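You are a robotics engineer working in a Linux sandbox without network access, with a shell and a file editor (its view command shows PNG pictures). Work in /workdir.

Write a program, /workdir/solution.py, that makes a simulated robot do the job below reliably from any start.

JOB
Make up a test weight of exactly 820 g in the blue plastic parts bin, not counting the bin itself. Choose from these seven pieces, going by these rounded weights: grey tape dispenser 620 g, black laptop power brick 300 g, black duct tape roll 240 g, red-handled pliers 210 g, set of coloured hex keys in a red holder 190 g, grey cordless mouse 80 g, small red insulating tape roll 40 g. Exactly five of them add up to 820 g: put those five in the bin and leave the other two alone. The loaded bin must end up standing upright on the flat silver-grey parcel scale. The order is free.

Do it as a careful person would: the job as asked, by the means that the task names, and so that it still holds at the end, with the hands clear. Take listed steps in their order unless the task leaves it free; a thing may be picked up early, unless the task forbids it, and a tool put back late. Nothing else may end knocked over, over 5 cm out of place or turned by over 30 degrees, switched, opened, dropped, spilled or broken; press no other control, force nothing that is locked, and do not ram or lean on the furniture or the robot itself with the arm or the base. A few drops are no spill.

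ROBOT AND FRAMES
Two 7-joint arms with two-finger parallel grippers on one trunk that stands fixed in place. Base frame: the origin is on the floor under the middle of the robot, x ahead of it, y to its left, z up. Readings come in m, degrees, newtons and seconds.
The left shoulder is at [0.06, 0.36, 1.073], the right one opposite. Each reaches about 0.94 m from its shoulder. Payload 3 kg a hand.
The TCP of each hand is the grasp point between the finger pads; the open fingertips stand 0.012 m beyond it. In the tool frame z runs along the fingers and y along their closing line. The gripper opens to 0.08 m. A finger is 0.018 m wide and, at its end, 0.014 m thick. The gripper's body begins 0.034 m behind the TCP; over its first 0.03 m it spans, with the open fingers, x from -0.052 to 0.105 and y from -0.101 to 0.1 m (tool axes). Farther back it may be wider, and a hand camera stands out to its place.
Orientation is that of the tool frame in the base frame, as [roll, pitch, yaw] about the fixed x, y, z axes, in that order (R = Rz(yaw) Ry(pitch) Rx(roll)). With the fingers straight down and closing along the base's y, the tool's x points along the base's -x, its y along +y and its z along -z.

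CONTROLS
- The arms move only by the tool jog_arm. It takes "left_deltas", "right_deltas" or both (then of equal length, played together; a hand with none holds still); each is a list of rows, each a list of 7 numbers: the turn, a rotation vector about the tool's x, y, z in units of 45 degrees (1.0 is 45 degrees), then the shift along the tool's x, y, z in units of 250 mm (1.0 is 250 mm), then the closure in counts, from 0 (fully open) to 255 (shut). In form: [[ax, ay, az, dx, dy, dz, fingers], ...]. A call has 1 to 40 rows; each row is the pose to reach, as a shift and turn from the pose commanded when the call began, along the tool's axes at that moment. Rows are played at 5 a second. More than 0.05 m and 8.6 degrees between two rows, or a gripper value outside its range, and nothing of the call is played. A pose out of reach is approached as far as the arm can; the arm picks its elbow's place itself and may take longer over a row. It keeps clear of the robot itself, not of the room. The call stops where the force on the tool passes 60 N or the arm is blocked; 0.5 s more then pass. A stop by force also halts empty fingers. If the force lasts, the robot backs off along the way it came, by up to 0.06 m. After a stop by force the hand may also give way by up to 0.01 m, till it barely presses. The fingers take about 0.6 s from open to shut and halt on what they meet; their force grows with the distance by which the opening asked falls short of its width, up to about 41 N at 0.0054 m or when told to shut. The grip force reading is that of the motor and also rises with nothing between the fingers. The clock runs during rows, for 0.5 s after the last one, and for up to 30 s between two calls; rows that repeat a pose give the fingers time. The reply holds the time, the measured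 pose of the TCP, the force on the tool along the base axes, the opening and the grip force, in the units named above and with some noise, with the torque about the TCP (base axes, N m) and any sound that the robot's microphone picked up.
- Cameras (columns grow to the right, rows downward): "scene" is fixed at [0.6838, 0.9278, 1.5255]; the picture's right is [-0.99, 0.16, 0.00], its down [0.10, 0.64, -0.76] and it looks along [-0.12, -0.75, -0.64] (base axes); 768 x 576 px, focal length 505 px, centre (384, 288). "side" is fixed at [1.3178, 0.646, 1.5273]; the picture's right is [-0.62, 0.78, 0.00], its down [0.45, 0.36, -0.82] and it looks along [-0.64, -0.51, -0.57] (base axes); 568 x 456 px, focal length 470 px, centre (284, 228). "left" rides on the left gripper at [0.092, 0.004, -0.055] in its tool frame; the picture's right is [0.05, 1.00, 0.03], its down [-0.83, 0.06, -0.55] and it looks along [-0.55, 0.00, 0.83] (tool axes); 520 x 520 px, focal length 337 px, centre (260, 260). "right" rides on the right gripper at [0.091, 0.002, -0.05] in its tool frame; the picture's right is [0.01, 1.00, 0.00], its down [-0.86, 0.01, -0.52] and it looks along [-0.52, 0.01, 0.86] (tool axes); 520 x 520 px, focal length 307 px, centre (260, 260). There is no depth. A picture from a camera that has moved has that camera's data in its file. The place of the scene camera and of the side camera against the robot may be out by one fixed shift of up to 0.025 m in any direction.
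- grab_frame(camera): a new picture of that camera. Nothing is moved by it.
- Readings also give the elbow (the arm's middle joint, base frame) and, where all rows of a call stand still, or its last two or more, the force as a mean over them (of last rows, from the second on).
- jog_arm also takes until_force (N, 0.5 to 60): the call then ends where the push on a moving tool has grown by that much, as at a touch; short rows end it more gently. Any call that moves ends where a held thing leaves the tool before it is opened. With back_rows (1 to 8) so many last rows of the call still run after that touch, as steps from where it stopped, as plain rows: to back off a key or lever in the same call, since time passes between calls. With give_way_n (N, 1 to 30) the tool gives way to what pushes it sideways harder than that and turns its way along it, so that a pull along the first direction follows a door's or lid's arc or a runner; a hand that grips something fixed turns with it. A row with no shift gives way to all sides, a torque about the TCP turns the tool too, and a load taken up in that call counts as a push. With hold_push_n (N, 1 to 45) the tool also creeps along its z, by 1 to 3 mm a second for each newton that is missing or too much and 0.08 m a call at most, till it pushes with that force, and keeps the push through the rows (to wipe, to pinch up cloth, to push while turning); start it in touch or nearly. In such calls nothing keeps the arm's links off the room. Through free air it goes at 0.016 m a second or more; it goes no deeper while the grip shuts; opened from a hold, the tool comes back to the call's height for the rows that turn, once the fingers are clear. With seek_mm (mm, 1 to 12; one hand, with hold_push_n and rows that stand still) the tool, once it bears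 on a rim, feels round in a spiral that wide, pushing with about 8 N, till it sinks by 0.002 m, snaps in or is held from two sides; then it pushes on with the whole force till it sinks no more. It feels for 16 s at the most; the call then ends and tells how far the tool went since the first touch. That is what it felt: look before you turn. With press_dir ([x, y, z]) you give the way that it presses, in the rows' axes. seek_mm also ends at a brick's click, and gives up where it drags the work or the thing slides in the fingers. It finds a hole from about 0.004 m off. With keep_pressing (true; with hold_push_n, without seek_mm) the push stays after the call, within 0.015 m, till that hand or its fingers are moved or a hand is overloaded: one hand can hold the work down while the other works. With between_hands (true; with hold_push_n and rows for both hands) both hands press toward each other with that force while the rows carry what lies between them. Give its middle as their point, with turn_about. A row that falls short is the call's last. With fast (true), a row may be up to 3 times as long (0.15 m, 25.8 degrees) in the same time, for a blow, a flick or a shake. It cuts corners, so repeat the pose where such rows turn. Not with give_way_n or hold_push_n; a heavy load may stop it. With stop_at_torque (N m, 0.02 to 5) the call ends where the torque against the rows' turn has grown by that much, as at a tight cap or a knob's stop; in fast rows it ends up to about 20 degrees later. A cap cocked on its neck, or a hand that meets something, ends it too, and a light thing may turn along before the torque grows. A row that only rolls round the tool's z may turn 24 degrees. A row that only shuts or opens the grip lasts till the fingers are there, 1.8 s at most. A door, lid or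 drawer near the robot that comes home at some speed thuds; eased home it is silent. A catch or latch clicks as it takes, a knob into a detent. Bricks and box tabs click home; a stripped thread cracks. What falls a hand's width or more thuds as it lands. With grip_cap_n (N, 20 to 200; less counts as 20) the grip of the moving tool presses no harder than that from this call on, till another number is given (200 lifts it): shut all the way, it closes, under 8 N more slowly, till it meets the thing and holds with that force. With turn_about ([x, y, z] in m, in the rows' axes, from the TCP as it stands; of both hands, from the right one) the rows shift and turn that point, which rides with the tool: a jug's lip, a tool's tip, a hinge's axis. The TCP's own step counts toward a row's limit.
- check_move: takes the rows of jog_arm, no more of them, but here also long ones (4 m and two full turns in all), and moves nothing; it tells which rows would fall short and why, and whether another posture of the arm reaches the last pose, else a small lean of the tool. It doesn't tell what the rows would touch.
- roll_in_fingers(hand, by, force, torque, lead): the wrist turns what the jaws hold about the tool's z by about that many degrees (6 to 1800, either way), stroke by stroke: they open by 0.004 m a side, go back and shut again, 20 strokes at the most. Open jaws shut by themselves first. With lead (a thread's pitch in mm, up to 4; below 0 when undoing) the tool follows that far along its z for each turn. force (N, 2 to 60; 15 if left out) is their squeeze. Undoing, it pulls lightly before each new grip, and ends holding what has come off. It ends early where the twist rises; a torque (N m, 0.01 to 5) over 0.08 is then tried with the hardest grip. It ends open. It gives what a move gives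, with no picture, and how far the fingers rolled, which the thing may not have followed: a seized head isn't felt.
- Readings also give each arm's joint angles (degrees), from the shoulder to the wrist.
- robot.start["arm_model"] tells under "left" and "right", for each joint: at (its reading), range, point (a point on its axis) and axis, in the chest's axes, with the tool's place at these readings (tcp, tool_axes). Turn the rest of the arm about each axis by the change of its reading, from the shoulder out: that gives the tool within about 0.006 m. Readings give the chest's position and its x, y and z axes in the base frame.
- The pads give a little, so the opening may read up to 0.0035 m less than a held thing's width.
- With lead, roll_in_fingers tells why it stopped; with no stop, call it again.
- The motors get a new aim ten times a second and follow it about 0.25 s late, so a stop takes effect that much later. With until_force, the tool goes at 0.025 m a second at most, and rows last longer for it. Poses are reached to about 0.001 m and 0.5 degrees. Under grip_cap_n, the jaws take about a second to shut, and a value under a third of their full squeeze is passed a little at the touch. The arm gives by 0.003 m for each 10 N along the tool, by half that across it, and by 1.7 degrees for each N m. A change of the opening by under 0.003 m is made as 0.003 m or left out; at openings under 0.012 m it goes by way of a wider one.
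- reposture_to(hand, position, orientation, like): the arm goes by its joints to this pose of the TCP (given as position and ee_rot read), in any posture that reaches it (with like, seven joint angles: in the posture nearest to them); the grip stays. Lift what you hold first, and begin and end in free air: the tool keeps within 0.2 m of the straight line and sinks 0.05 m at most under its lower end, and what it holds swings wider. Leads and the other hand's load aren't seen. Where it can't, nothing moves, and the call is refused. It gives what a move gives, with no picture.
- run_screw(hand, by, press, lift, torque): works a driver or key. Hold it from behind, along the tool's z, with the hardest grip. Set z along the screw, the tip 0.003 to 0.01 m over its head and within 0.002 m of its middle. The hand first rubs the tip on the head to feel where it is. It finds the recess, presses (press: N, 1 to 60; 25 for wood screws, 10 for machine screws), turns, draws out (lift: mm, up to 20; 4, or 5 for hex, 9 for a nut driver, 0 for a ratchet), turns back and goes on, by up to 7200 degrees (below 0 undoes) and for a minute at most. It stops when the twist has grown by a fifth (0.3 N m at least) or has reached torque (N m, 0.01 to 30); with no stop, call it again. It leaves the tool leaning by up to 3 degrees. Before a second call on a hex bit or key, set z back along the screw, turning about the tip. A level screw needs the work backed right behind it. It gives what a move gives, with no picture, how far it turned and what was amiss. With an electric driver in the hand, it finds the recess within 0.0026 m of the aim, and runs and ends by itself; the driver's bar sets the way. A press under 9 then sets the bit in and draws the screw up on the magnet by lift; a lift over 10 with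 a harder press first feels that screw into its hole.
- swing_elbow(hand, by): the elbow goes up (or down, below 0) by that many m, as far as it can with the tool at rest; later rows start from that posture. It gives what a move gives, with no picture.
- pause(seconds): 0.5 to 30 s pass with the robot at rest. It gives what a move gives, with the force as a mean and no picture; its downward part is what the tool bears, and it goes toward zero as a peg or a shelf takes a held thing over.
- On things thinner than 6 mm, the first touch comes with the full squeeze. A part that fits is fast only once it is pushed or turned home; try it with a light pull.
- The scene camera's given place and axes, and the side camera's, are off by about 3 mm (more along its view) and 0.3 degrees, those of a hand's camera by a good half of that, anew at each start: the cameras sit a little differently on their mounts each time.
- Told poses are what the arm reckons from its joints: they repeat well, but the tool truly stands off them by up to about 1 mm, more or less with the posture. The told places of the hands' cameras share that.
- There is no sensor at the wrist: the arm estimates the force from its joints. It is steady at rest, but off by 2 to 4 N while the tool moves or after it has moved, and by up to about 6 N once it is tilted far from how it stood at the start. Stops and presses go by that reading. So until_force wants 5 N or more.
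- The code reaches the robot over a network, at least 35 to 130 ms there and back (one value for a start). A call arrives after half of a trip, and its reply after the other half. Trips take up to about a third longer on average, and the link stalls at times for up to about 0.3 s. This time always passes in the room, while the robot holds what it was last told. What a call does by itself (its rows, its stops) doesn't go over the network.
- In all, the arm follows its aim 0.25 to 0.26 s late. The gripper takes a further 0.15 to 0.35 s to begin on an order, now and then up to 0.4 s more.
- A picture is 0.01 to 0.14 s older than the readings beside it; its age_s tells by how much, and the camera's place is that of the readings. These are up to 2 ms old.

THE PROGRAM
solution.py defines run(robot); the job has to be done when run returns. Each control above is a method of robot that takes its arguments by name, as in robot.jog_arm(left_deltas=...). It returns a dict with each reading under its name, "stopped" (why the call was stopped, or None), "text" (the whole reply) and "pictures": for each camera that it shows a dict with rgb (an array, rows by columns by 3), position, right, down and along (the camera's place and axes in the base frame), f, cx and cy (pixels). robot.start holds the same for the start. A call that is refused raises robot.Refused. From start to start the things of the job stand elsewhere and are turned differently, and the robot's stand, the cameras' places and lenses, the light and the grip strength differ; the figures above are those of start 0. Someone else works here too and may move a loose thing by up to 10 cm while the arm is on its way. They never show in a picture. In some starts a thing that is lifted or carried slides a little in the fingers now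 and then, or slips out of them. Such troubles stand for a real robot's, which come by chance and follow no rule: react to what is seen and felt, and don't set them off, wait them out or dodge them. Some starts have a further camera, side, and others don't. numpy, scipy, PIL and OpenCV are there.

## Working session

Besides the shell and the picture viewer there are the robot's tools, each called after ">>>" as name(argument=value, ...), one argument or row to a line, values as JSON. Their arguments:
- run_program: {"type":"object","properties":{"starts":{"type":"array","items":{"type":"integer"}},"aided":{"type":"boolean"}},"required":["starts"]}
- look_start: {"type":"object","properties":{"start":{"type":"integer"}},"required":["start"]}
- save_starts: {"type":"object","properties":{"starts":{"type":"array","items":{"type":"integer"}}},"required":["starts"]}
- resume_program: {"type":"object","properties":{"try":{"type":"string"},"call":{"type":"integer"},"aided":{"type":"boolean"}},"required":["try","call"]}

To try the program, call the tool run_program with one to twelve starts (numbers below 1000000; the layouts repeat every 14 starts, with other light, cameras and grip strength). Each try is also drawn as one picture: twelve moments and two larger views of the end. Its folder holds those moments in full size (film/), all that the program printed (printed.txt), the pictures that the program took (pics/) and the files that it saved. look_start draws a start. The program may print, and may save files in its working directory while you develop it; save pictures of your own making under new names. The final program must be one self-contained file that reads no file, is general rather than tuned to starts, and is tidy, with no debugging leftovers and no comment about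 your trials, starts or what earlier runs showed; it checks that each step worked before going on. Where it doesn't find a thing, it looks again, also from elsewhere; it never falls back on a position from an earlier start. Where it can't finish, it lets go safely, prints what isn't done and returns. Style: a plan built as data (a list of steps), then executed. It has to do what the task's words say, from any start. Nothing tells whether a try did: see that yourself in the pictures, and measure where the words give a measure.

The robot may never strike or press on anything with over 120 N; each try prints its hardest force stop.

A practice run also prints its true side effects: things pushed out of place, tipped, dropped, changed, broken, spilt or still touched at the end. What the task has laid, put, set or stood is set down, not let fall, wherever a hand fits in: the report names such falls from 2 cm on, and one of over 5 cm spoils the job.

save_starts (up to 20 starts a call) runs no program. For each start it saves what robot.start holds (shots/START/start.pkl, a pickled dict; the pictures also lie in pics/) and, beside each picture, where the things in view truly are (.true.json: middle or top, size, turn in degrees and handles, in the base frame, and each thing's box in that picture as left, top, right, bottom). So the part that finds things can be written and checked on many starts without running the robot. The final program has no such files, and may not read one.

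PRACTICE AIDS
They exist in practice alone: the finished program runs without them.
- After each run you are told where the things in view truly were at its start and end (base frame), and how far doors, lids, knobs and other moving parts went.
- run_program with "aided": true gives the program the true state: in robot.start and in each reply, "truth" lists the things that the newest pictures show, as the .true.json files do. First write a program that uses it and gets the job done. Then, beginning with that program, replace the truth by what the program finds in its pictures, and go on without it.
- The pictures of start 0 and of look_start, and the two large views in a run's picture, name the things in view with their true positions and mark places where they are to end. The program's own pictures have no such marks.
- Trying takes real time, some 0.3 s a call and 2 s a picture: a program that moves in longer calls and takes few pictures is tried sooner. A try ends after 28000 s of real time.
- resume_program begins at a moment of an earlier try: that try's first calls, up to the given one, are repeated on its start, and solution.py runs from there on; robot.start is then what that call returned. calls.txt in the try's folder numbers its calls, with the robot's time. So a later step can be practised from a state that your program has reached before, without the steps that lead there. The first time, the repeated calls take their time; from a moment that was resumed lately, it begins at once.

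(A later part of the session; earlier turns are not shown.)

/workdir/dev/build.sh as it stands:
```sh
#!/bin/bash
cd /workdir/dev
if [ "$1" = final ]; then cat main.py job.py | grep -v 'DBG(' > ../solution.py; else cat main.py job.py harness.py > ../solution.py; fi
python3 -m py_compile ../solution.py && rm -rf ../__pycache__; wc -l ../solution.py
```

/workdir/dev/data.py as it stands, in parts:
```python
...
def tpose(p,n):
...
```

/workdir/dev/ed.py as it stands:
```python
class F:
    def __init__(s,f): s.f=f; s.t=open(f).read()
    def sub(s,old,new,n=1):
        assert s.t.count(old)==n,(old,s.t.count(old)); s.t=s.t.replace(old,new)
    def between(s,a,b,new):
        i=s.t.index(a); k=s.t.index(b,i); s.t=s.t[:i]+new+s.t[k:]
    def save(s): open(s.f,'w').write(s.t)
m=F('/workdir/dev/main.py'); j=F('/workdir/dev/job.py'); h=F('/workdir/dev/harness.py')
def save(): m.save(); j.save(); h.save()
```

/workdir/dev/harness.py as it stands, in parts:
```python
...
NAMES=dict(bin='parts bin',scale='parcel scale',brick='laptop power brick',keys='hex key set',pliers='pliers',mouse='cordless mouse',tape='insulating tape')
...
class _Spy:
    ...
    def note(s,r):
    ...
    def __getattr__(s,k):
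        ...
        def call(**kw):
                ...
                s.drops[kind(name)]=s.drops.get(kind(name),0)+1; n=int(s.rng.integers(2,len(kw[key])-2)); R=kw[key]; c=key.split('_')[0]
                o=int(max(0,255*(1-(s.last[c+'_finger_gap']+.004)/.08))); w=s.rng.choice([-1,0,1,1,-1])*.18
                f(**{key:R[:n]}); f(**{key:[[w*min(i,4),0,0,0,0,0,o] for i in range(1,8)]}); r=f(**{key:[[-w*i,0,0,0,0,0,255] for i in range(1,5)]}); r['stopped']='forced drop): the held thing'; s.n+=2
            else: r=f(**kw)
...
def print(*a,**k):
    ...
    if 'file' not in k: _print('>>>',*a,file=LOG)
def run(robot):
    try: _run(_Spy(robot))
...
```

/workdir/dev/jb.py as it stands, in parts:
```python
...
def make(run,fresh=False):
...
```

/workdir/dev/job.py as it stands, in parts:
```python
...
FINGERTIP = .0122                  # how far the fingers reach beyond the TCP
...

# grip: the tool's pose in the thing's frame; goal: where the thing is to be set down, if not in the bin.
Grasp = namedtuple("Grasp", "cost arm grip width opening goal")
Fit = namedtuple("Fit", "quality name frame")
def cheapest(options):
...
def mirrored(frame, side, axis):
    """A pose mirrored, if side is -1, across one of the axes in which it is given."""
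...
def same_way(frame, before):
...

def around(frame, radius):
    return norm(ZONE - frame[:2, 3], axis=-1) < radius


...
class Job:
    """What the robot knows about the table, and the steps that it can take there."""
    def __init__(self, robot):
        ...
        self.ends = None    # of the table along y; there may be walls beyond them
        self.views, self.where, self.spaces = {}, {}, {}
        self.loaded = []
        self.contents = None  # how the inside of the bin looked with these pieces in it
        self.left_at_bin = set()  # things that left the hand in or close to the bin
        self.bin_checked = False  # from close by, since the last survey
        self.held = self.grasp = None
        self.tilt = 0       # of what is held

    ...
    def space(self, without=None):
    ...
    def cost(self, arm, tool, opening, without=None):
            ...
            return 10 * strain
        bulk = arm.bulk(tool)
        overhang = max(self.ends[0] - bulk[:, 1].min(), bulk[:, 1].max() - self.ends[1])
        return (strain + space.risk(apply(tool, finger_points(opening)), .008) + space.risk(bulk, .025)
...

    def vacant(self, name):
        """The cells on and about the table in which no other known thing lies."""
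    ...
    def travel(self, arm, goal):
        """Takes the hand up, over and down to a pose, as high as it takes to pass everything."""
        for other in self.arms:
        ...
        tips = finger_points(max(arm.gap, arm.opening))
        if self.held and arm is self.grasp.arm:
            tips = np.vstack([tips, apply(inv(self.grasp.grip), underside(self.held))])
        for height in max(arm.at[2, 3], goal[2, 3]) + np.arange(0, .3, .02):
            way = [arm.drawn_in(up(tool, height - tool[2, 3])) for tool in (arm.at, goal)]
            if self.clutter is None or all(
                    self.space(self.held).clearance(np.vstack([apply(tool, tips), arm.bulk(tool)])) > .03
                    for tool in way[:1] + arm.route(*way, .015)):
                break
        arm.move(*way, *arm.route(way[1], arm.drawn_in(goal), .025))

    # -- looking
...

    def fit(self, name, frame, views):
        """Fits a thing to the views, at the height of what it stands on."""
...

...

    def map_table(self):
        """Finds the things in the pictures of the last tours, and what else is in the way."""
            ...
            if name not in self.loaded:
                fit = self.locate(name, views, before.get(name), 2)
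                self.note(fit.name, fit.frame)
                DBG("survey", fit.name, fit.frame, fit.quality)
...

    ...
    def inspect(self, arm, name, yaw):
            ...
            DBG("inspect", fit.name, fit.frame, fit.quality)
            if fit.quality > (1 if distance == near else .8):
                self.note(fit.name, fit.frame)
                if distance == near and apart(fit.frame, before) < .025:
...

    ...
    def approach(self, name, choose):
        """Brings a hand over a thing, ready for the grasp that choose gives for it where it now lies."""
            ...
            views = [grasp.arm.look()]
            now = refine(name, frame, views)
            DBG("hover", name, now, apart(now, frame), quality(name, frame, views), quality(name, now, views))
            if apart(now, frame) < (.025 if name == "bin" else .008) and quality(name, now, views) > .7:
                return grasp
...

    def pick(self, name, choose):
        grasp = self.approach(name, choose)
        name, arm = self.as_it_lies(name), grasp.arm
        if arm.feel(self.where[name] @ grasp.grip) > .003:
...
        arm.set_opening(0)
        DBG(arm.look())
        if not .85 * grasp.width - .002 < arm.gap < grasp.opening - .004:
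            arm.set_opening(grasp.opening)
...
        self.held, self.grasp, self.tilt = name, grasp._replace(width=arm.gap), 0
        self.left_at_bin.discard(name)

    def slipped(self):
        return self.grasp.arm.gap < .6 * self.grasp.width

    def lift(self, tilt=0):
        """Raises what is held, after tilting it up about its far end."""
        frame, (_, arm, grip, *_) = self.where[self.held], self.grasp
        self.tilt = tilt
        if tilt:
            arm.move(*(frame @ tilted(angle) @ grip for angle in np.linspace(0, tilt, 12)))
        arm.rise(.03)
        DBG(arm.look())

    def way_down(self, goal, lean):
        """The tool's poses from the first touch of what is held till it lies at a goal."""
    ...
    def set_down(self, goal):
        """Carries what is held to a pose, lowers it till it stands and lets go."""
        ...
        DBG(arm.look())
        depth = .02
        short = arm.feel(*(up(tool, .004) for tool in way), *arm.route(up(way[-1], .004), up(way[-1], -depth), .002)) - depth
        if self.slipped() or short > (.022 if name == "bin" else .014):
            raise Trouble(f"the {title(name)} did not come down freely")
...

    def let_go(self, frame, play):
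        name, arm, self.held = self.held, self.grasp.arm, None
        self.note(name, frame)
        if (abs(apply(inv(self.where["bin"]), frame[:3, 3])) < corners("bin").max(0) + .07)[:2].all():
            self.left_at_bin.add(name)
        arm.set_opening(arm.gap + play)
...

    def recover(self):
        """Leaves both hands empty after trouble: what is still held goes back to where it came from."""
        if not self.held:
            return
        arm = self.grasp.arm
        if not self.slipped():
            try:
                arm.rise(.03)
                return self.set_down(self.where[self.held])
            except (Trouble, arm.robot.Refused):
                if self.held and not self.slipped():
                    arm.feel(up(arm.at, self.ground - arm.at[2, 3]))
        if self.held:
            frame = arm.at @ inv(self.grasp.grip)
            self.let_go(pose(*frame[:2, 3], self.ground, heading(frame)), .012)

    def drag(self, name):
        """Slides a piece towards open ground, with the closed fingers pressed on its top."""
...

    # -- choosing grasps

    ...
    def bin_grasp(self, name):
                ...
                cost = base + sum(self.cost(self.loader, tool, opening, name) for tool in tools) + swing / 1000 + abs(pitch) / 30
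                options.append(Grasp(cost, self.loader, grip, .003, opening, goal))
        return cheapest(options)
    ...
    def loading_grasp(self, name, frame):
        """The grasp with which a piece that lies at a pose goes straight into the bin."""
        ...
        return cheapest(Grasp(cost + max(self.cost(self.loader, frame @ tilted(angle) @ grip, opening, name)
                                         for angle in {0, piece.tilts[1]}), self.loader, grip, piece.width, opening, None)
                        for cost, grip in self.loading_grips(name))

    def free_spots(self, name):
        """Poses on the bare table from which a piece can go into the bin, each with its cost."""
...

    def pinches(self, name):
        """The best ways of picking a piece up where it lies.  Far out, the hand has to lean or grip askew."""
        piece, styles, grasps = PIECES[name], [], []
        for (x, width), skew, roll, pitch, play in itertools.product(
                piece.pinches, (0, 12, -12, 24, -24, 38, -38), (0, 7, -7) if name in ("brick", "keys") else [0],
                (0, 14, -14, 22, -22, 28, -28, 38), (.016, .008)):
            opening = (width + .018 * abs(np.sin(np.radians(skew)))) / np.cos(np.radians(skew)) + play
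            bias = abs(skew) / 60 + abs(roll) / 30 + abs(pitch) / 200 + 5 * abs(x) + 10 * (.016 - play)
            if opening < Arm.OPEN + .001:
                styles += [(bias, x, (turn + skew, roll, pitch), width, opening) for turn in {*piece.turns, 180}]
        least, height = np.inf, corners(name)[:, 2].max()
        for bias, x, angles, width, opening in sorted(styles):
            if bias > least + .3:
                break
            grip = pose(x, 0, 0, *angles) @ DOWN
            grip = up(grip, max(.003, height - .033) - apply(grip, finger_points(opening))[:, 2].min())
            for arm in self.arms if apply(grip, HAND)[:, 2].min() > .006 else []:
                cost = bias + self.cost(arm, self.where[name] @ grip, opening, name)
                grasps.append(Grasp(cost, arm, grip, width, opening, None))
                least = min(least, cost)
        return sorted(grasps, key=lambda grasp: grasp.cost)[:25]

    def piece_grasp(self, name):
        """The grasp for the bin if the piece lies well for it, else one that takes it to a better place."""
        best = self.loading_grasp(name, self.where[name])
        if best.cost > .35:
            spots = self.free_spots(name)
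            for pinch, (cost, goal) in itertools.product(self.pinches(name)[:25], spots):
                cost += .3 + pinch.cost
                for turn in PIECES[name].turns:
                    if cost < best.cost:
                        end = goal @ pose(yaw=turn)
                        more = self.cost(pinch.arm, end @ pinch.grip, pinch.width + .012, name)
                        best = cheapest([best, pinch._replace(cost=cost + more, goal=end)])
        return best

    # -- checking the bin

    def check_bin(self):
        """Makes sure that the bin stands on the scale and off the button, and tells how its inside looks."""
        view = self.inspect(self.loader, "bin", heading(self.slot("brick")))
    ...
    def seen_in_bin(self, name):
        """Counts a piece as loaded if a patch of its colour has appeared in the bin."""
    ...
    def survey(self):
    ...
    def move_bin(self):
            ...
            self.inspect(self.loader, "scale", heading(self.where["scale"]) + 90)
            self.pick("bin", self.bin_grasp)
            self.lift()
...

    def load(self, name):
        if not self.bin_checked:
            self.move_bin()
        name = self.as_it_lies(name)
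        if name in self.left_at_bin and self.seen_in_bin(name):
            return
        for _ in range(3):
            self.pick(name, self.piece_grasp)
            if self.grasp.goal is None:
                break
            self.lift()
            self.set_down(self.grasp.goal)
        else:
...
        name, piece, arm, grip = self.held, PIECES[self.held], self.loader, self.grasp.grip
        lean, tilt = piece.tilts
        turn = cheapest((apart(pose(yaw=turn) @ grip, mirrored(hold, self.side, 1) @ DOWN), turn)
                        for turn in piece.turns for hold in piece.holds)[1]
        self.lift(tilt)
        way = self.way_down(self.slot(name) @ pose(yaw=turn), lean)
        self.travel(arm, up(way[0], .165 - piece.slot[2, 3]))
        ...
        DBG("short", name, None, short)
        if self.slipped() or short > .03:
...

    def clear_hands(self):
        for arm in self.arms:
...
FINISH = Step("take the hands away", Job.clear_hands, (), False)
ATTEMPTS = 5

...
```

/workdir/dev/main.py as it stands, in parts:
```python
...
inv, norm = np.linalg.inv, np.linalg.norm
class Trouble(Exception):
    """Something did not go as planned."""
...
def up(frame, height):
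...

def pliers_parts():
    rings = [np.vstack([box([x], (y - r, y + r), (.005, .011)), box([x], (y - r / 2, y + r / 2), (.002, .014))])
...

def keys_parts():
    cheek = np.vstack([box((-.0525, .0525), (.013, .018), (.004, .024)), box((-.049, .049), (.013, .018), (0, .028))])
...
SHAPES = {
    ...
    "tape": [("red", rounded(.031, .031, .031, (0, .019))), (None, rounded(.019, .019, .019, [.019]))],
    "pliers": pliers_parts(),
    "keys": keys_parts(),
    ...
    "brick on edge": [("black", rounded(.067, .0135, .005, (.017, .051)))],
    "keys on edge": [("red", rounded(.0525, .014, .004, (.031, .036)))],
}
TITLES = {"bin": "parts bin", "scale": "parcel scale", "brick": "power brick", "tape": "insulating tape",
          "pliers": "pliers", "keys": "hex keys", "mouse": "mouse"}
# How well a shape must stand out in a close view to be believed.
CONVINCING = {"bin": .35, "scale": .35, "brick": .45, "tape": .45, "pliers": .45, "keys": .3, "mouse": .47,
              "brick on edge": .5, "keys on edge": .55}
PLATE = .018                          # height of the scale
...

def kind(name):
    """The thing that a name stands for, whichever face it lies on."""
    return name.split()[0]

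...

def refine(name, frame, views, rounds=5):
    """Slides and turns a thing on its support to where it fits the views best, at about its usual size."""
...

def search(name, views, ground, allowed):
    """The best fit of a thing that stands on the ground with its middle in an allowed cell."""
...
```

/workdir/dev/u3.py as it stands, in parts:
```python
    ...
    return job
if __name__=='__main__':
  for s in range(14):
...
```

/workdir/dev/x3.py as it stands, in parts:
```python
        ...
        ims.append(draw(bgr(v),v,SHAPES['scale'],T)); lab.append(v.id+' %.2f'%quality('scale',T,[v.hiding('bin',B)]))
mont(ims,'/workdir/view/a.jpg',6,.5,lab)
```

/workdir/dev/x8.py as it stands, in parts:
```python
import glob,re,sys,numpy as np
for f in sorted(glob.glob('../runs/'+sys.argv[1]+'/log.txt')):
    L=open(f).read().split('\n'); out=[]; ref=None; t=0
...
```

>>> run_program(
  starts=[18,2],
  aided=true,
)

```text
start 18: the program ran to its end; ended at 342 s after 155 calls; force stops 0; side effects: none; picture: runs/017_start18/film.png
truly, at the start (base frame, m): laptop power brick middle [0.721, 0.437, 0.797], turned -120.0 degrees; parts bin middle [0.708, -0.223, 0.846], turned 2.0 degrees; hex key set middle [0.839, 0.051, 0.797], turned -104.0 degrees; pliers middle [0.716, 0.234, 0.791], turned -162.0 degrees; cordless mouse middle [0.708, 0.15, 0.801], turned -80.0 degrees; insulating tape middle [0.656, 0.029, 0.793], turned 19.0 degrees; parcel scale middle [0.737, -0.49, 0.792], turned -56.0 degrees
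truly, at the end (base frame, m): laptop power brick middle [0.721, 0.357, 0.797], turned -120.0 degrees; parts bin middle [0.741, -0.471, 0.864], turned 33.0 degrees; hex key set middle [0.801, -0.018, 0.797], turned -104.0 degrees; pliers middle [0.716, 0.159, 0.791], turned -158.0 degrees; cordless mouse middle [0.709, 0.073, 0.801], turned -74.0 degrees; insulating tape middle [0.655, -0.05, 0.793], turned 20.0 degrees; parcel scale middle [0.737, -0.49, 0.792], turned -56.0 degrees; sixteen amp breaker lever middle [0.901, 0.384, 0.867], turned to -35.0 degrees (shut -35.0, open 35.0); sixteen amp breaker middle [0.91, 0.387, 0.829], turned 16.0 degrees; screw terminal middle [0.82, 0.489, 0.79], turned -42.0 degrees; breaker rail board middle [0.927, 0.329, 0.792], turned 16.0 degrees; screw terminal middle [0.81, 0.545, 0.79], turned -22.0 degrees; screw terminal middle [0.952, 0.507, 0.79], turned -5.0 degrees; screw terminal middle [0.876, 0.596, 0.79], turned -77.0 degrees; light bulb box middle [0.764, 0.651, 0.842], turned 3.0 degrees; green wire end middle [0.884, 0.636, 0.785], turned 165.0 degrees
truly, parts that move: parcel scale tare button slides from 0 (shut) to 2 (open) mm: -0 at the start, -0 to -0 on the way, -0 at the end; sixteen amp breaker lever turns from -35 (shut) to 35 (open) degrees: -35 at the start, -35 to -35 on the way, -35 at the end
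tape moved [-0.001 -0.079] wanted [-0.001 -0.081] turned 1
keys moved [-0.038 -0.069] wanted [-0.04  -0.071] turned 0
mouse moved [ 0.001 -0.077] wanted [-0.003 -0.08 ] turned 6
pliers moved [ 0.001 -0.075] wanted [-0.001 -0.081] turned 4
brick moved [ 0.   -0.08] wanted [-0.002 -0.08 ] turned 0

start 2: the program crashed; ended at 126 s after 52 calls; force stops 0; side effects: parts bin was dropped, not set down; parts bin was let fall 6 cm into its place; picture: runs/017_start2/film.png
truly, at the start (base frame, m): laptop power brick middle [0.696, 0.188, 0.789], turned -148.0 degrees; parts bin middle [0.708, -0.162, 0.837], turned 2.0 degrees; hex key set middle [0.816, 0.076, 0.789], turned 31.0 degrees; pliers middle [0.709, 0.292, 0.783], turned 3.0 degrees; cordless mouse middle [0.773, 0.486, 0.793], turned 2.0 degrees; insulating tape middle [0.654, 0.047, 0.784], turned -31.0 degrees; parcel scale middle [0.663, -0.484, 0.784], turned -88.0 degrees
truly, at the end (base frame, m): laptop power brick middle [0.696, 0.188, 0.789], turned -148.0 degrees; parts bin middle [0.668, -0.202, 0.838], turned -15.0 degrees; hex key set middle [0.816, 0.076, 0.789], turned 31.0 degrees; pliers middle [0.709, 0.292, 0.783], turned 3.0 degrees; cordless mouse middle [0.773, 0.486, 0.793], turned 2.0 degrees; insulating tape middle [0.654, 0.047, 0.784], turned -31.0 degrees; parcel scale middle [0.663, -0.484, 0.784], turned -88.0 degrees; duct tape middle [0.898, -0.051, 0.799], turned 21.0 degrees; sponge middle [1.025, -0.255, 0.791]; lid middle [0.647, 0.684, 0.985], turned -26.0 degrees; short cable offcut middle [1.001, -0.444, 0.783], turned 65.0 degrees; tape dispenser middle [0.951, 0.11, 0.811], turned 84.0 degrees; pine board middle [1.081, 0.011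, 0.784], turned 0.0 degrees; water bottle middle [0.647, 0.684, 0.881], turned -26.0 degrees
truly, parts that move: sixteen amp breaker lever turns from -35 (shut) to 35 (open) degrees: -35 at the start, -35 to -35 on the way, -35 at the end; parcel scale tare button slides from 0 (shut) to 2 (open) mm: -0 at the start, -0 to -0 on the way, -0 at the end
Traceback (most recent call last):
  File "solution.py", line 1262, in run
    try: _run(_Spy(robot))
         ~~~~^^^^^^^^^^^^^
  File "solution.py", line 1276, in _run
    job=Job(robot); job.survey(); job.feel_table(); job.move_bin()
                                                    ~~~~~~~~~~~~^^
  File "solution.py", line 1136, in move_bin
    self.set_down(self.grasp.goal)
    ~~~~~~~~~~~~~^^^^^^^^^^^^^^^^^
  File "solution.py", line 916, in set_down
    self.travel(arm, up(way[0], .04))
    ~~~~~~~~~~~^^^^^^^^^^^^^^^^^^^^^^
  File "solution.py", line 776, in travel
    arm.move(*way, *arm.route(way[1], arm.drawn_in(goal), .025))
    ~~~~~~~~^^^^^^^^^^^^^^^^^^^^^^^^^^^^^^^^^^^^^^^^^^^^^^^^^^^^
  File "solution.py", line 630, in move
    raise Trouble(f"the {self.side} arm stopped short ({stopped or 'out of reach'})")
<run_path>.Trouble: the right arm stopped short (forced drop): the held thing)
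```

```bash
cd /workdir/dev && python3 - <<'E'
from ed import *
m.between('def refine(','def search(','''def refine(name, frame, views, rounds=5, propped=False):
    """Slides and turns a thing to where it fits the views best.  If it may be propped up, it also rises and tips."""
    base = pose(*frame[:3, 3], heading(frame))

    def moved(x, y, yaw, z, roll, pitch):
        return base @ pose(x, y, z, yaw, roll, pitch) @ inv(base) @ frame

    def score(change):
        size = 1 + np.clip(change[6], -.05, .05)
        return sum(view.score(SHAPES[name], moved(*change[:6]) * [size, size, 1, 1]) for view in views)

    turn = 0 if name == "tape" else .25 / abs(corners(name)[:, :2]).max()
    steps = (.004, .003, turn, .008 * propped, 6 * propped, 6 * propped, .03)
    start = max((y * np.eye(7)[1] for y in (0, -.004, .004, -.008, .008)), key=score)
    return moved(*(start + climb(lambda change: score(start + change), steps, rounds))[:6])


''')
m.sub('''    "keys on edge": [("red", rounded(.0525, .014, .004, (.031, .036)))],
''','''    "keys on edge": [("red", rounded(.0525, .014, .004, (.031, .036)))],
    "tape on edge": [("red", apply(pose(z=.031, pitch=angle), box((-.007, .007), (-.0095, .0095), (.02, .0305))))
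                     for angle in range(-120, 121, 24)],
''')
m.sub('"keys on edge": .55}','"keys on edge": .55, "tape on edge": .55}')
m.sub('''

def kind(name):''','''PIECES["tape on edge"] = PIECES["tape"]._replace(
    patch=("red", 10), turns=(0, 180), pinches=[(0, .019)], holds=[pose(0, 0, .048, pitch=10)], width=.019,
    slot=pose(-.032, .061, .034))


def kind(name):''')
j.sub('''        for height in max(arm.at[2, 3], goal[2, 3]) + np.arange(0, .3, .02):
            way = [arm.drawn_in(up(tool, height - tool[2, 3])) for tool in (arm.at, goal)]
            if self.clutter is None or all(
                    self.space(self.held).clearance(np.vstack([apply(tool, tips), arm.bulk(tool)])) > .03
                    for tool in way[:1] + arm.route(*way, .015)):
                break
        arm.move(*way, *arm.route(way[1], arm.drawn_in(goal), .025))
''','''        lowest = (min if carrying else max)(arm.at[2, 3], goal[2, 3])

        def at_height(tool, height):
            return arm.drawn_in(up(tool, height - tool[2, 3]))

        def clear(tool):
            points = np.vstack([apply(tool, tips), arm.bulk(tool)])
            return self.clutter is None or self.space(self.held).clearance(points) > .03

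        way = [arm.at] + arm.route(arm.at, goal, .03)
        heights = [next((height for height in lowest + np.arange(0, .4, .01) if clear(at_height(tool, height))), lowest + .4)
                   for tool in way]
        way = [at_height(tool, height) for tool, height in zip(way, ndimage.maximum_filter1d(heights, 3 if carrying else 99))]
        arm.move(*way, arm.drawn_in(goal))
''')
j.sub('''        if self.held and arm is self.grasp.arm:
''','''        carrying = self.held and arm is self.grasp.arm
        if carrying:
''')
j.sub('"""Takes the hand up, over and down to a pose, as high as it takes to pass everything."""','"""Takes the hand to a pose, over whatever is in the way.  What it holds is carried as low as can be."""')
j.sub('''        bulk = arm.bulk(tool)
        overhang = max(self.ends[0] - bulk[:, 1].min(), bulk[:, 1].max() - self.ends[1])
        return (strain + space.risk(apply(tool, finger_points(opening)), .008) + space.risk(bulk, .025)
                + (max(0, overhang - .045) / .02) ** 2)
''','''        fingers, bulk = apply(tool, finger_points(opening)), arm.bulk(tool)
        overhang = max(self.ends[0] - bulk[:, 1].min(), bulk[:, 1].max() - self.ends[1])
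        depth = self.ground - min(fingers[:, 2].min(), bulk[:, 2].min() - .006)
        return (strain + space.risk(fingers, .008) + space.risk(bulk, .025) + (max(0, overhang - .045) / .02) ** 2
                + max(0, depth) / .002 + sum(apart(tool, other) < .012 for other in self.failures))
''')
j.sub('''        self.held = self.grasp = None
''','''        self.failures = []  # poses of the hand from which nothing came
        self.held = self.grasp = None
''')
j.between('    def fit(self','    def map_table(self','''    def support(self, name, frame):
        """The height at which a thing would stand."""
        on_scale = name != "scale" and "scale" in self.where and over("scale", self.where["scale"], frame, 0)
        return self.ground + PLATE * on_scale

    def locate(self, name, views, before, radius):
        """The best fit of a thing, on any of its faces, within a radius of where it was before, if that is known."""
        if name != "bin":
            views = [view.hiding("bin", self.where["bin"]) for view in views]

        def fit(face, frame, propped=False):
            frame = refine(face, frame, views, propped=propped)
            return Fit(quality(face, frame, views), face, frame)

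        allowed, best = self.vacant(name), Fit(-np.inf, name, before)
        if before is not None:
            allowed &= around(before, min(radius, .14) if name == "scale" else radius)
            best = fit(name, before)
            if best.quality > 1.25 and apart(best.frame, before) < .012:
                return best
        found = [(face, search(face, views, self.ground, allowed)) for face in SHAPES if kind(face) == kind(name)]
        best = clearly_better(best, [fit(face, up(frame, self.support(name, frame) - self.ground)) for face, frame in found])
        if len(views) > 1 and name in self.dropped:
            best = clearly_better(best, [fit(best.name, best.frame, propped=True)])
        if name == "scale" and before is None:
            return best._replace(frame=facing(best.frame, views))
        return best if before is None or name in ("bin", "pliers") else best._replace(frame=same_way(best.frame, before))

''')
j.sub('''def around(frame''','''def clearly_better(fit, others):
    return max([fit, *others], key=lambda other: other.quality + .1 * (other is fit))


def over(name, frame, other, margin):
    """Whether a pose lies over a thing, give or take a margin."""
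    return (abs(apply(inv(frame), other[:3, 3])) < corners(name).max(0) + margin)[:2].all()


def around(frame''')
j.sub('''(abs(apply(inv(self.where["bin"]), frame[:3, 3])) < corners("bin").max(0) + .07)[:2].all():''','''over("bin", self.where["bin"], frame, .07):''')
save()
E
cat > x9.py <<'E'
from jb import *
import time
NAMES.update({n:NAMES[kind(n)] for n in SHAPES})
def resurvey(run,call):
    L=open(folder(run)+'/log.txt').read().split('\n'); ids=[]
    for l in L:
        m=re.match(r'\s*(\d+)\s+pic#(\d+) . tour',l)
        if m and int(m[1])>call and len(ids)<14: ids.append(m[2])
    return list(views(folder(run).split('/')[-1],r'^#(%s) '%'|'.join(ids)))
if __name__=='__main__':
  ims=[];lab=[]
  for run,call,name in [('16_0',192,'brick'),('16_13',151,'brick'),('16_8',113,'brick'),('16_6',99,'bin'),('16_1',571,'pliers'),('16_9',420,'tape'),('16_13',459,'mouse'),('15_5',125,'keys'),('16_9',115,'brick'),('16_0',57,'bin'),('16_9',695,'pliers'),('16_0',480,'mouse'),('16_1',242,'keys'),('15_4',237,'tape')]:
    job=make(run); V=resurvey(run,call); truth={}
    for v in V: truth.update(v.p['truth'])
    job.note('bin',tpose(dict(truth=truth),'bin')); t=truth[NAMES[name]]; o=[]
    job.where={n:job.where[n] for n in list(TITLES)[:list(TITLES).index(name)]+['scale']}
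    for job.dropped in([],[name]):
        t0=time.time(); f=job.locate(name,V,pose(t['centre'][0]+.03,t['centre'][1]-.03,job.ground,10),2); T=f.frame; hh=corners(f.name)[:,2].max()/2
        o.append('%s q%.2f err %s tilt %.0f %.0fs'%(f.name,f.quality,np.round(1000*(apply(T,np.array([0,0,hh]))-t['centre'])),np.degrees(np.arccos(min(1,T[2,2]))),time.time()-t0))
    print(run,'true tilt',t['tilt'],*o,sep=' | ')
    v=min(V,key=lambda v:norm(v.project(T[:3,3])-[260,200])+300*norm(v.eye-T[:3,3])); ims.append(crop(draw(bgr(v),v,SHAPES[f.name],T),v,T,110 if name=='bin' else 70,1.3 if name=='bin' else 2.04)[:284,:284]); lab.append(run)
  mont(ims,'/workdir/view/a.jpg',5,1,lab)
E
python3 x9.py
```

```text
Traceback (most recent call last):
  File "/workdir/dev/x9.py", line 13, in <module>
    job=make(run); V=resurvey(run,call); truth={}
  File "/workdir/dev/jb.py", line 9, in make
    job.views={job.arms[0]:V[:7],job.arms[1]:V[7:]}; job.ground=tpose(dict(truth=truth),'bin')[2,3]; job.map_table()
                                                                                                     ~~~~~~~~~~~~~^^
  File "<string>", line 852, in map_table
  File "<string>", line 837, in locate
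AttributeError: 'Job' object has no attribute 'dropped'
```

```bash
cd /workdir/dev && python3 - <<'E'
from ed import *
j.sub('''        self.held = self.grasp = None
''','''        self.dropped = set()
        self.held = self.grasp = None
''')
j.sub('name in self.dropped','kind(name) in self.dropped')
save()
E
python3 x9.py
```

```text
16_0 | true tilt | 14 | brick q0.95 err [  1.   3. -17.] tilt 0 2s | brick q1.47 err [ 1.  2. -7.] tilt 12 2s
16_13 | true tilt | 8 | brick q1.20 err [  0.   0. -10.] tilt 0 2s | brick q1.44 err [ 1.  1. -4.] tilt 6 2s
16_8 | true tilt | 0 | brick on edge q0.81 err [  3.   5. -16.] tilt 0 2s | brick on edge q0.81 err [  3.   5. -16.] tilt 0 2s
16_6 | true tilt | 6 | bin q0.53 err [  3.   1. -10.] tilt 0 2s | bin q0.96 err [-0.  0.  5.] tilt 3 3s
16_1 | true tilt | 165 | pliers q0.61 err [308. 562. -18.] tilt 0 2s | pliers q0.81 err [304. 557. -20.] tilt 33 3s
16_9 | true tilt | 90 | tape on edge q1.29 err [ 1.  1. -1.] tilt 0 2s | tape on edge q1.29 err [ 1.  1. -1.] tilt 0 2s
16_13 | true tilt | 163 | mouse q0.74 err [6. 0. 2.] tilt 0 1s | mouse q1.47 err [ 5. -1. 21.] tilt 14 1s
15_5 | true tilt | 90 | keys on edge q0.94 err [ 1. -2. -1.] tilt 0 2s | keys on edge q0.94 err [ 1. -2. -1.] tilt 0 2s
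16_9 | true tilt | 0 | brick q1.38 err [-0.  2. -0.] tilt 0 1s | brick q1.38 err [-0.  2. -0.] tilt 0 2s
16_0 | true tilt | 1 | bin q1.43 err [ 0. -2. -1.] tilt 0 2s | bin q1.43 err [ 0. -2. -1.] tilt 0 2s
16_9 | true tilt | 179 | pliers q1.50 err [-1. -5. -1.] tilt 0 3s | pliers q1.50 err [-1. -5. -1.] tilt 0 3s
16_0 | true tilt | 0 | mouse q1.13 err [ 2. -2. -2.] tilt 0 1s | mouse q1.13 err [ 2. -2. -2.] tilt 0 1s
16_1 | true tilt | 0 | keys q1.38 err [-1. -1.  0.] tilt 0 2s | keys q1.38 err [-1. -1.  0.] tilt 0 2s
15_4 | true tilt | 0 | tape q1.66 err [ 1. -0. -0.] tilt 0 2s | tape q1.66 err [ 1. -0. -0.] tilt 0 2s
```

View /workdir/view/a.jpg

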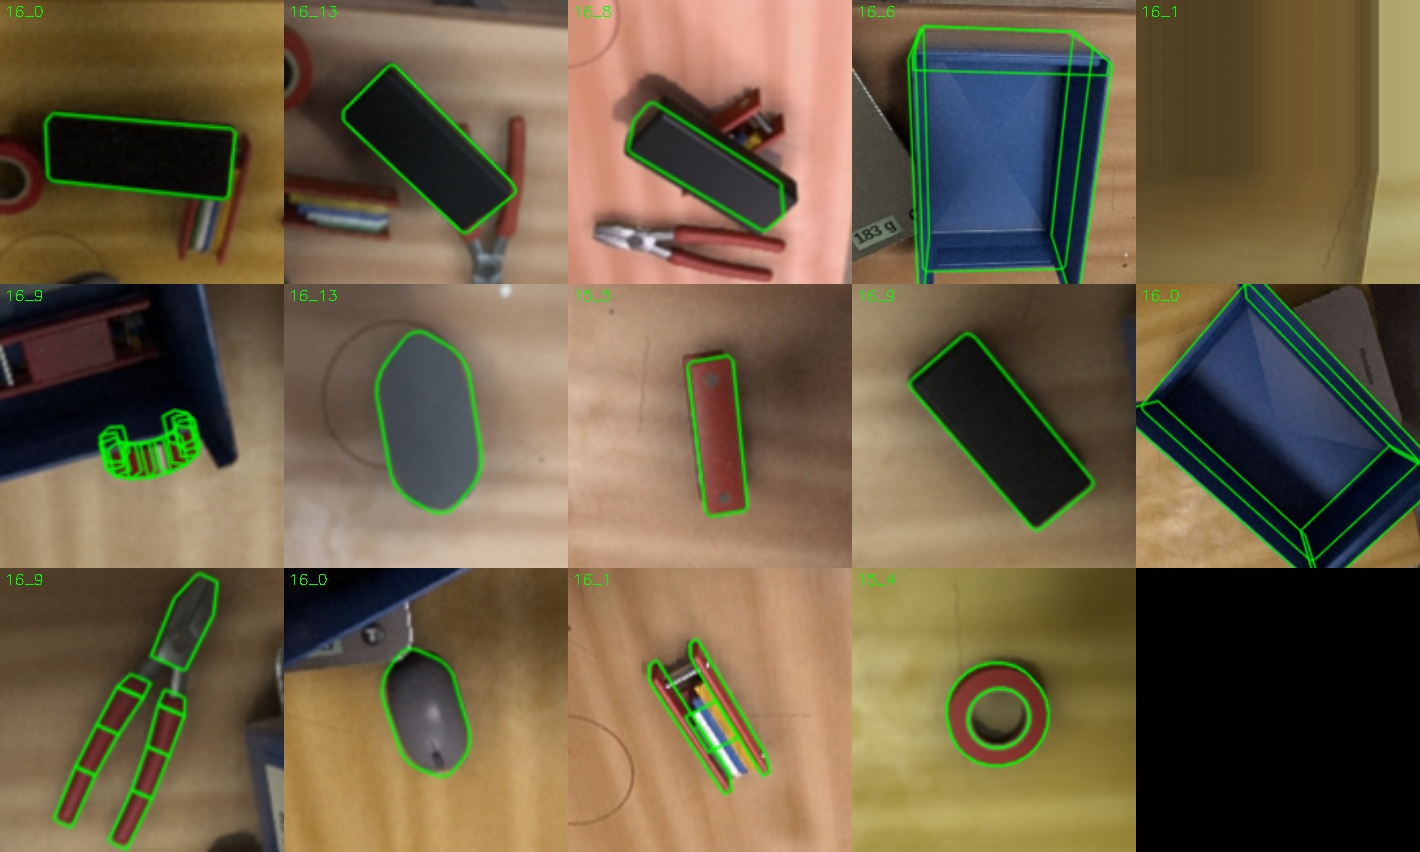

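```bash
cd /workdir/dev && python3 - <<'E'
from ed import *
j.sub('''            best = clearly_better(best, [fit(best.name, best.frame, propped=True)])
''','''            best = clearly_better(best, [fit(kind(name), best.frame @ pose(z=lift, yaw=turn), propped=True)
                                         for lift in (.005, .022) for turn in (0, 180)])
''')
save()
E
python3 x9.py | cut -d'|' -f1,3,5; python3 - <<'E'
import sys; sys.path.insert(0,'/workdir/dev')
from x9 import *
V=resurvey('16_1',571)[7:]; T=pose(.757,-.246,.81)
mont([crop(bgr(v),v,T,90,1.4) for v in V[:6]]+[crop(bgr(v),v,tpose(v.p,'pliers'),180,.7) for v in list(views('016_start8','approach.* pliers'))[:6]],'/workdir/view/a.jpg',6,1,['']*12)
E
```

```text
16_0 | 14 | brick q1.47 err [ 1.  2. -8.] tilt 13 2s
16_13 | 8 | brick q1.50 err [ 1.  0. -2.] tilt 10 3s
16_8 | 0 | brick q1.41 err [-1.  0. -5.] tilt 5 2s
16_6 | 6 | bin q0.92 err [-0.  1.  4.] tilt 3 4s
16_1 | 165 | pliers q0.83 err [305. 562. -23.] tilt 35 4s
16_9 | 90 | tape q1.65 err [0. 2. 0.] tilt 86 4s
16_13 | 163 | mouse q1.51 err [ 7. -1. 20.] tilt 17 2s
15_5 | 90 | keys on edge q0.94 err [ 1. -2. -1.] tilt 0 4s
16_9 | 0 | brick q1.38 err [-0.  2. -0.] tilt 0 2s
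16_0 | 1 | bin q1.43 err [ 0. -2. -1.] tilt 0 3s
16_9 | 179 | pliers q1.50 err [-1. -5. -1.] tilt 0 6s
16_0 | 0 | mouse q1.13 err [ 2. -2. -2.] tilt 0 2s
16_1 | 0 | keys q1.38 err [-1. -1.  0.] tilt 0 3s
15_4 | 0 | tape q1.66 err [ 1. -0. -0.] tilt 0 3s
```

View /workdir/view/a.jpg

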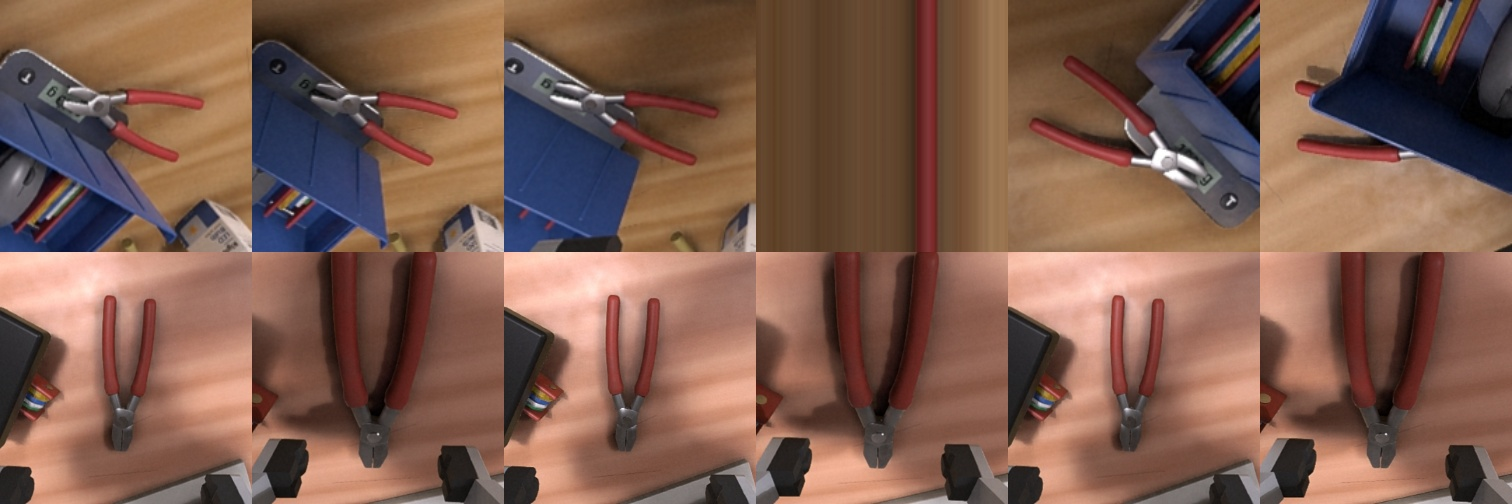

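```bash
cd /workdir/dev && python3 - <<'E'
from ed import *
m.between('def pliers_parts','def keys_parts','''def pliers_parts(spread):
    hinge = pose(.045) @ pose(yaw=-spread / 2) @ pose(-.045)
    rings = [apply(hinge, np.vstack([box([x], (y - r, y + r), (.005, .011)), box([x], (y - r / 2, y + r / 2), (.002, .014))]))
             for x, y, r in ((-.087, .0205, .006), (-.05, .0208, .0065), (-.02, .0185, .0072),
                             (.007, .015, .0085), (.017, .0125, .0065))]
    jaws = np.vstack([box([x], (-y, y), (.004, .012)) for x, y in ((.033, .011), (.07, .0125), (.088, .006))])
    return [("grey", jaws)] + [("red", part) for pair in zip(rings, rings[1:]) for part in both_sides(np.vstack(pair))]


''')
m.sub('"pliers": pliers_parts(),','"pliers": pliers_parts(0),')
m.sub('''                     for angle in range(-120, 121, 24)],
''','''                     for angle in range(-120, 121, 24)],
    "pliers ajar": pliers_parts(11),
    "pliers open": pliers_parts(22),
''')
m.sub('"keys on edge": .55, "tape on edge": .55}','"keys on edge": .5, "tape on edge": .5, "pliers ajar": .48, "pliers open": .48}')
m.sub('''    slot=pose(-.032, .061, .034))
''','''    slot=pose(-.032, .061, .034))
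PIECES["pliers ajar"] = PIECES["pliers"]._replace(pinches=[(-.005, .056)], width=.075)
PIECES["pliers open"] = PIECES["pliers"]._replace(pinches=[(.002, .063)], width=.097)
''')
j.sub('''# grip: the tool's pose in the thing's frame; goal: where the thing is to be set down, if not in the bin.
Grasp = namedtuple("Grasp", "cost arm grip width opening goal")''','''# grip: the tool's pose in the thing's frame; opening: 0 if the thing is to be dragged, not lifted;
# goal: where it is to be left, if not in the bin.
Grasp = namedtuple("Grasp", "cost name arm grip width opening goal")''')
j.sub('Grasp(cost, self.loader, grip, .003','Grasp(cost, name, self.loader, grip, .003')
j.sub('for angle in {0, piece.tilts[1]}), self.loader, grip, piece.width, opening, None)','for angle in {0, piece.tilts[1]}),\n                              name, self.loader, grip, piece.width, opening, None)')
j.sub('Grasp(cost, arm, grip, width, opening, None)','Grasp(cost, name, arm, grip, width, opening, None)')
j.sub('''            frame = refine(face, frame, views, propped=propped)
            return Fit(quality(face, frame, views), face, frame)
''','''            frame = refine(face, frame, views, propped=propped)
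            return Fit(quality(face, frame, views) if frame[2, 2] > .85 else 0, face, frame)
''')
j.sub('''        return best if before is None or name in ("bin", "pliers") else''','''        return best if before is None or kind(name) in ("bin", "pliers") else''')
j.sub('''                fit = self.locate(name, views, before.get(name), 2)
''','''                fit = self.surveyed[kind(name)] = self.locate(name, views, before.get(name), 2)
''')
j.sub('self.views, self.where, self.spaces = {}, {}, {}','self.views, self.surveyed, self.where, self.spaces = {}, {}, {}, {}')
j.sub('''            if fit.quality > (1 if distance == near else .8):
''','''            earlier = self.surveyed[kind(name)]
            confirmed = apart(fit.frame, earlier.frame) < .012 and earlier.quality > .8
            if fit.quality > (.7 if confirmed else 1 if distance == near else .8):
''')
j.between('            now = refine(name, frame, views)','    def slipped(self','''            now = refine(name, frame, views)
            there, nearby = quality(name, frame, views), quality(name, now, views)
            DBG("hover", name, now, apart(now, frame), there, nearby)
            moved = apart(now, frame) > (.025 if name == "bin" else .008) and nearby > there + .1
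            if max(there, nearby) > .7 and not moved:
                return grasp
            self.failures.append(frame @ grasp.grip)
        raise Trouble(f"the {title(name)} cannot be found in the same place twice")

    def pick(self, grasp):
        name, arm, tool = grasp.name, grasp.arm, self.where[grasp.name] @ grasp.grip
        self.failures.append(tool)
        if arm.feel(tool) > .003:
            raise Trouble(f"the hand met something on its way down to the {title(name)}")
        arm.set_opening(0)
        DBG(arm.look())
        if not .6 * grasp.width < arm.gap + .001 < grasp.opening - .003:
            arm.set_opening(grasp.opening)
            raise Trouble(f"the fingers missed the {title(name)}")
        self.failures.pop()
        self.held, self.grasp, self.tilt = name, grasp._replace(width=arm.gap), 0
        self.left_at_bin.discard(kind(name))

    def drag(self, grasp):
        name, arm, tool = grasp.name, grasp.arm, self.where[grasp.name] @ grasp.grip
        self.failures.append(tool)
        if arm.feel(up(tool, -.015)) < .035:
            arm.wipe(grasp.goal @ inv(self.where[name]) @ arm.at)
            self.note(name, grasp.goal)
        arm.rise(.04)

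''')
j.sub('frame, (_, arm, grip, *_) = self.where[self.held], self.grasp','frame, arm, grip = self.where[self.held], self.grasp.arm, self.grasp.grip')
j.sub('depth = .02\n','depth = .035\n')
j.sub('short > (.022 if name == "bin" else .014)','short > .03')
j.sub('self.left_at_bin.add(name)','self.left_at_bin[kind(name)] = name')
j.sub('self.left_at_bin.discard(kind(name))','self.left_at_bin.pop(kind(name), None)')
j.sub('self.left_at_bin = set()  #','self.left_at_bin = {}  #')
j.between('    def recover(self','    # -- choosing grasps','''    def recover(self):
        """Leaves both hands empty after trouble: what is still held goes back to where it came from."""
        if not self.held:
            return
        arm, origin = self.grasp.arm, self.where.pop(self.held, None)
        arm.set_opening(0)
        if not self.slipped() and origin is not None:
            arm.rise(.03)
            self.set_down(origin)
            return
        if not self.slipped():
            arm.feel(up(arm.at, self.ground - arm.at[2, 3]))
        frame = arm.at @ inv(self.grasp.grip)
        self.dropped.add(kind(self.held))
        self.let_go(pose(*frame[:2, 3], self.ground, heading(frame)), .012)

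''')
j.between('    def pinches(self','    # -- checking the bin','''    def pinches(self, name):
        """The best ways of picking a piece up where it lies.  Far out, the hand has to lean or grip askew."""
        piece, styles, grasps = PIECES[name], [], []
        for (x, width), skew, pitch, play in itertools.product(
                piece.pinches, (0, 12, -12, 24, -24), (0, 14, -14, 22, -22, 28, -28, 38), (.016, .008)):
            opening = (width + .018 * abs(np.sin(np.radians(skew)))) / np.cos(np.radians(skew)) + play
            bias = abs(skew) / 60 + abs(pitch) / 200 + 5 * abs(x) + 10 * (.016 - play)
            if opening < Arm.OPEN + .001:
                styles += [(bias, x, turn + skew, pitch, width, opening) for turn in {*piece.turns, 180}]
        least, height = np.inf, corners(name)[:, 2].max()
        for bias, x, yaw, pitch, width, opening in sorted(styles):
            if bias > least + .3:
                break
            grip = pose(x, yaw=yaw, pitch=pitch) @ DOWN
            grip = up(grip, max(.003, height - .033) - apply(grip, finger_points(opening))[:, 2].min())
            for arm in self.arms:
                cost = bias + self.cost(arm, self.where[name] @ grip, opening, name)
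                grasps.append(Grasp(cost, name, arm, grip, width, opening, None))
                least = min(least, cost)
        return sorted(grasps, key=lambda grasp: grasp.cost)[:25]

    def dragging(self, name, target):
        """The best way to slide a piece 8 cm towards a target, with the closed fingers pressed on its top."""
        frame, options = self.where[name], []
        top = apply(frame, np.array([.03 * (kind(name) == "pliers"), 0, corners(name)[:, 2].max()]))
        for bearing in np.radians(range(0, 360, 30)):
            shifts = [pose(far * np.cos(bearing), far * np.sin(bearing)) for far in (.02, .04, .06, .08)]
            goal = shifts[-1] @ frame
            base = (2 + 8 * (norm((goal - target)[:2, 3]) - norm((frame - target)[:2, 3]))
                    + max(self.space(name).risk(apply(shift @ frame, underside(name)), .01) for shift in shifts))
            for arm, yaw, pitch in itertools.product(self.arms, range(0, 360, 20), (0, 20, -20, 35, -30)):
                tool = pose(*top, yaw, pitch=pitch) @ DOWN @ pose(.009 * np.sign(pitch), 0, -FINGERTIP)
                cost = base + abs(pitch) / 200 + max(self.cost(arm, at, 0, name) for at in (tool, shifts[-1] @ tool))
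                options.append(Grasp(cost, name, arm, inv(frame) @ tool, 0, 0, goal))
        return cheapest(options)

    def piece_grasp(self, name):
        """The grasp for the bin if the piece lies well for it, else one that takes it to a better place."""
        frame = self.where[name]
        best = self.loading_grasp(name, frame)
        if best.opening > Arm.OPEN or frame[2, 2] < .999 or abs(frame[2, 3] - self.ground) > .004:
            best = best._replace(cost=np.inf)
        if best.cost < .35:
            return best
        spots = self.free_spots(name)
        for pinch, (cost, goal) in itertools.product(self.pinches(name), spots):
            cost += .3 + pinch.cost
            for turn in PIECES[name].turns:
                if cost < best.cost:
                    end = goal @ pose(yaw=turn)
                    more = self.cost(pinch.arm, end @ pinch.grip, pinch.width + .012, name)
                    best = cheapest([best, pinch._replace(cost=cost + more, goal=end)])
        return best if best.cost < 1.3 else cheapest([best, self.dragging(name, spots[0][1])])

''')
j.sub('self.pick("bin", self.bin_grasp)','self.pick(self.approach("bin", self.bin_grasp))')
j.between('    def load(self','    def clear_hands','''    def load(self, name):
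        if not self.bin_checked:
            self.move_bin()
        if name in self.left_at_bin and self.seen_in_bin(self.left_at_bin[name]):
            return
        for _ in range(5):
            grasp = self.approach(name, self.piece_grasp)
            if grasp.goal is None:
                self.pick(grasp)
                self.put_in()
                return
            if grasp.opening:
                self.pick(grasp)
                self.lift()
                self.set_down(grasp.goal)
            else:
                self.drag(grasp)
        raise Trouble(f"the {title(name)} cannot be brought to a good place")

''')
j.sub('''    def let_go(self''','''    def put_in(self):
        """Carries what is held over the bin, lowers it into its slot, lets go and looks that it is there."""
        name, piece, arm, grip = self.held, PIECES[self.held], self.loader, self.grasp.grip
        lean, tilt = piece.tilts
        turn = cheapest((apart(pose(yaw=turn) @ grip, mirrored(hold, self.side, 1) @ DOWN), turn)
                        for turn in piece.turns for hold in piece.holds)[1]
        self.lift(tilt)
        way = self.way_down(self.slot(name) @ pose(yaw=turn), lean)
        self.travel(arm, up(way[0], .165 - piece.slot[2, 3]))
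        DBG(arm.look())
        short = arm.feel(*way)
        DBG("short", name, None, short)
        if self.slipped() or short > .03:
            raise Trouble(f"the {title(name)} did not go down into the bin")
        self.let_go(self.slot(name) @ tilted(lean), .006)
        if not self.seen_in_bin(name):
            raise Trouble(f"the {title(name)} cannot be seen in the bin")

    def let_go(self''')
j.between('ATTEMPTS = 5','def run(robot)','''PATIENCE = 12  # a slip uses up one of these, other trouble two


def carry_out(job, step, errors):
    """Tries a step till it works.  After trouble the hands are emptied and the table is looked over anew."""
    setbacks = 0
    while setbacks < PATIENCE:
        try:
            job.recover()
            if setbacks and step.action not in (Job.survey, Job.clear_hands):
                job.survey()
            step.action(job, *step.arguments)
            return True
        except errors as trouble:
            print(f"Trying to {step.text}: {trouble}.")
            setbacks += 1 if isinstance(trouble, Slip) else 2
    return False


''')
h.sub("r['stopped']='forced drop): the held thing'","r['stopped']='forced drop): the held thing left the tool'")
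h.sub("w=s.rng.choice([-1,0,1,1,-1])*.18","w=s.rng.choice([-1,0,0,0,1])*.18*(name!='bin')")
save()
E
./build.sh; python3 x2.py; python3 x9.py | grep 16_1 | cut -d'|' -f1,3,5; python3 - <<'E'
import sys; sys.path.insert(0,'/workdir/dev')
from vw import *
for p in (20,-20): print(apply(pose(pitch=p)@DOWN@pose(.009*np.sign(p),0,-FINGERTIP),finger_points(0))[:,2].min())
E
```

```text
1327 ../solution.py
0 mouse [0.821 0.117] 133 1.06 left [0.    0.    0.018] [-156.    0.  -28.] 0.078 [ 0.68  -0.128] 0.3s
2 keys [0.818 0.077] 32 0.92 left [-0.03   0.     0.018] [168.   0.  38.] 0.057 [ 0.68  -0.128] 0.4s
4 keys [0.84  0.051] 76 1.52 left [ 0.    -0.002  0.043] [-75.952   0.    -30.   ] 0 [ 0.8   -0.018] 0.6s
5 keys [ 0.808 -0.009] 108 0.94 right [0.    0.    0.018] [-24.   0. -28.] 0.063 [ 0.712 -0.192] 0.4s
5 mouse [0.779 0.159] 80 0.80 left [0.    0.    0.017] [-168.    0.  -14.] 0.07 [0.712 0.   ] 0.4s
9 pliers [0.782 0.339] -113 0.96 left [0.045 0.    0.017] [168.   0. -22.] 0.043 [ 0.68  -0.064] 0.7s
16_13 | 8 | brick q1.50 err [ 1.  0. -2.] tilt 10 3s
16_1 | 165 | pliers ajar q0.83 err [-10.   8.   0.] tilt 0 9s
16_13 | 163 | mouse q1.51 err [ 7. -1. 20.] tilt 17 2s
16_1 | 0 | keys q1.38 err [-1. -1.  0.] tilt 0 3s
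0.00018793852415718328
0.00018793852415718328
```

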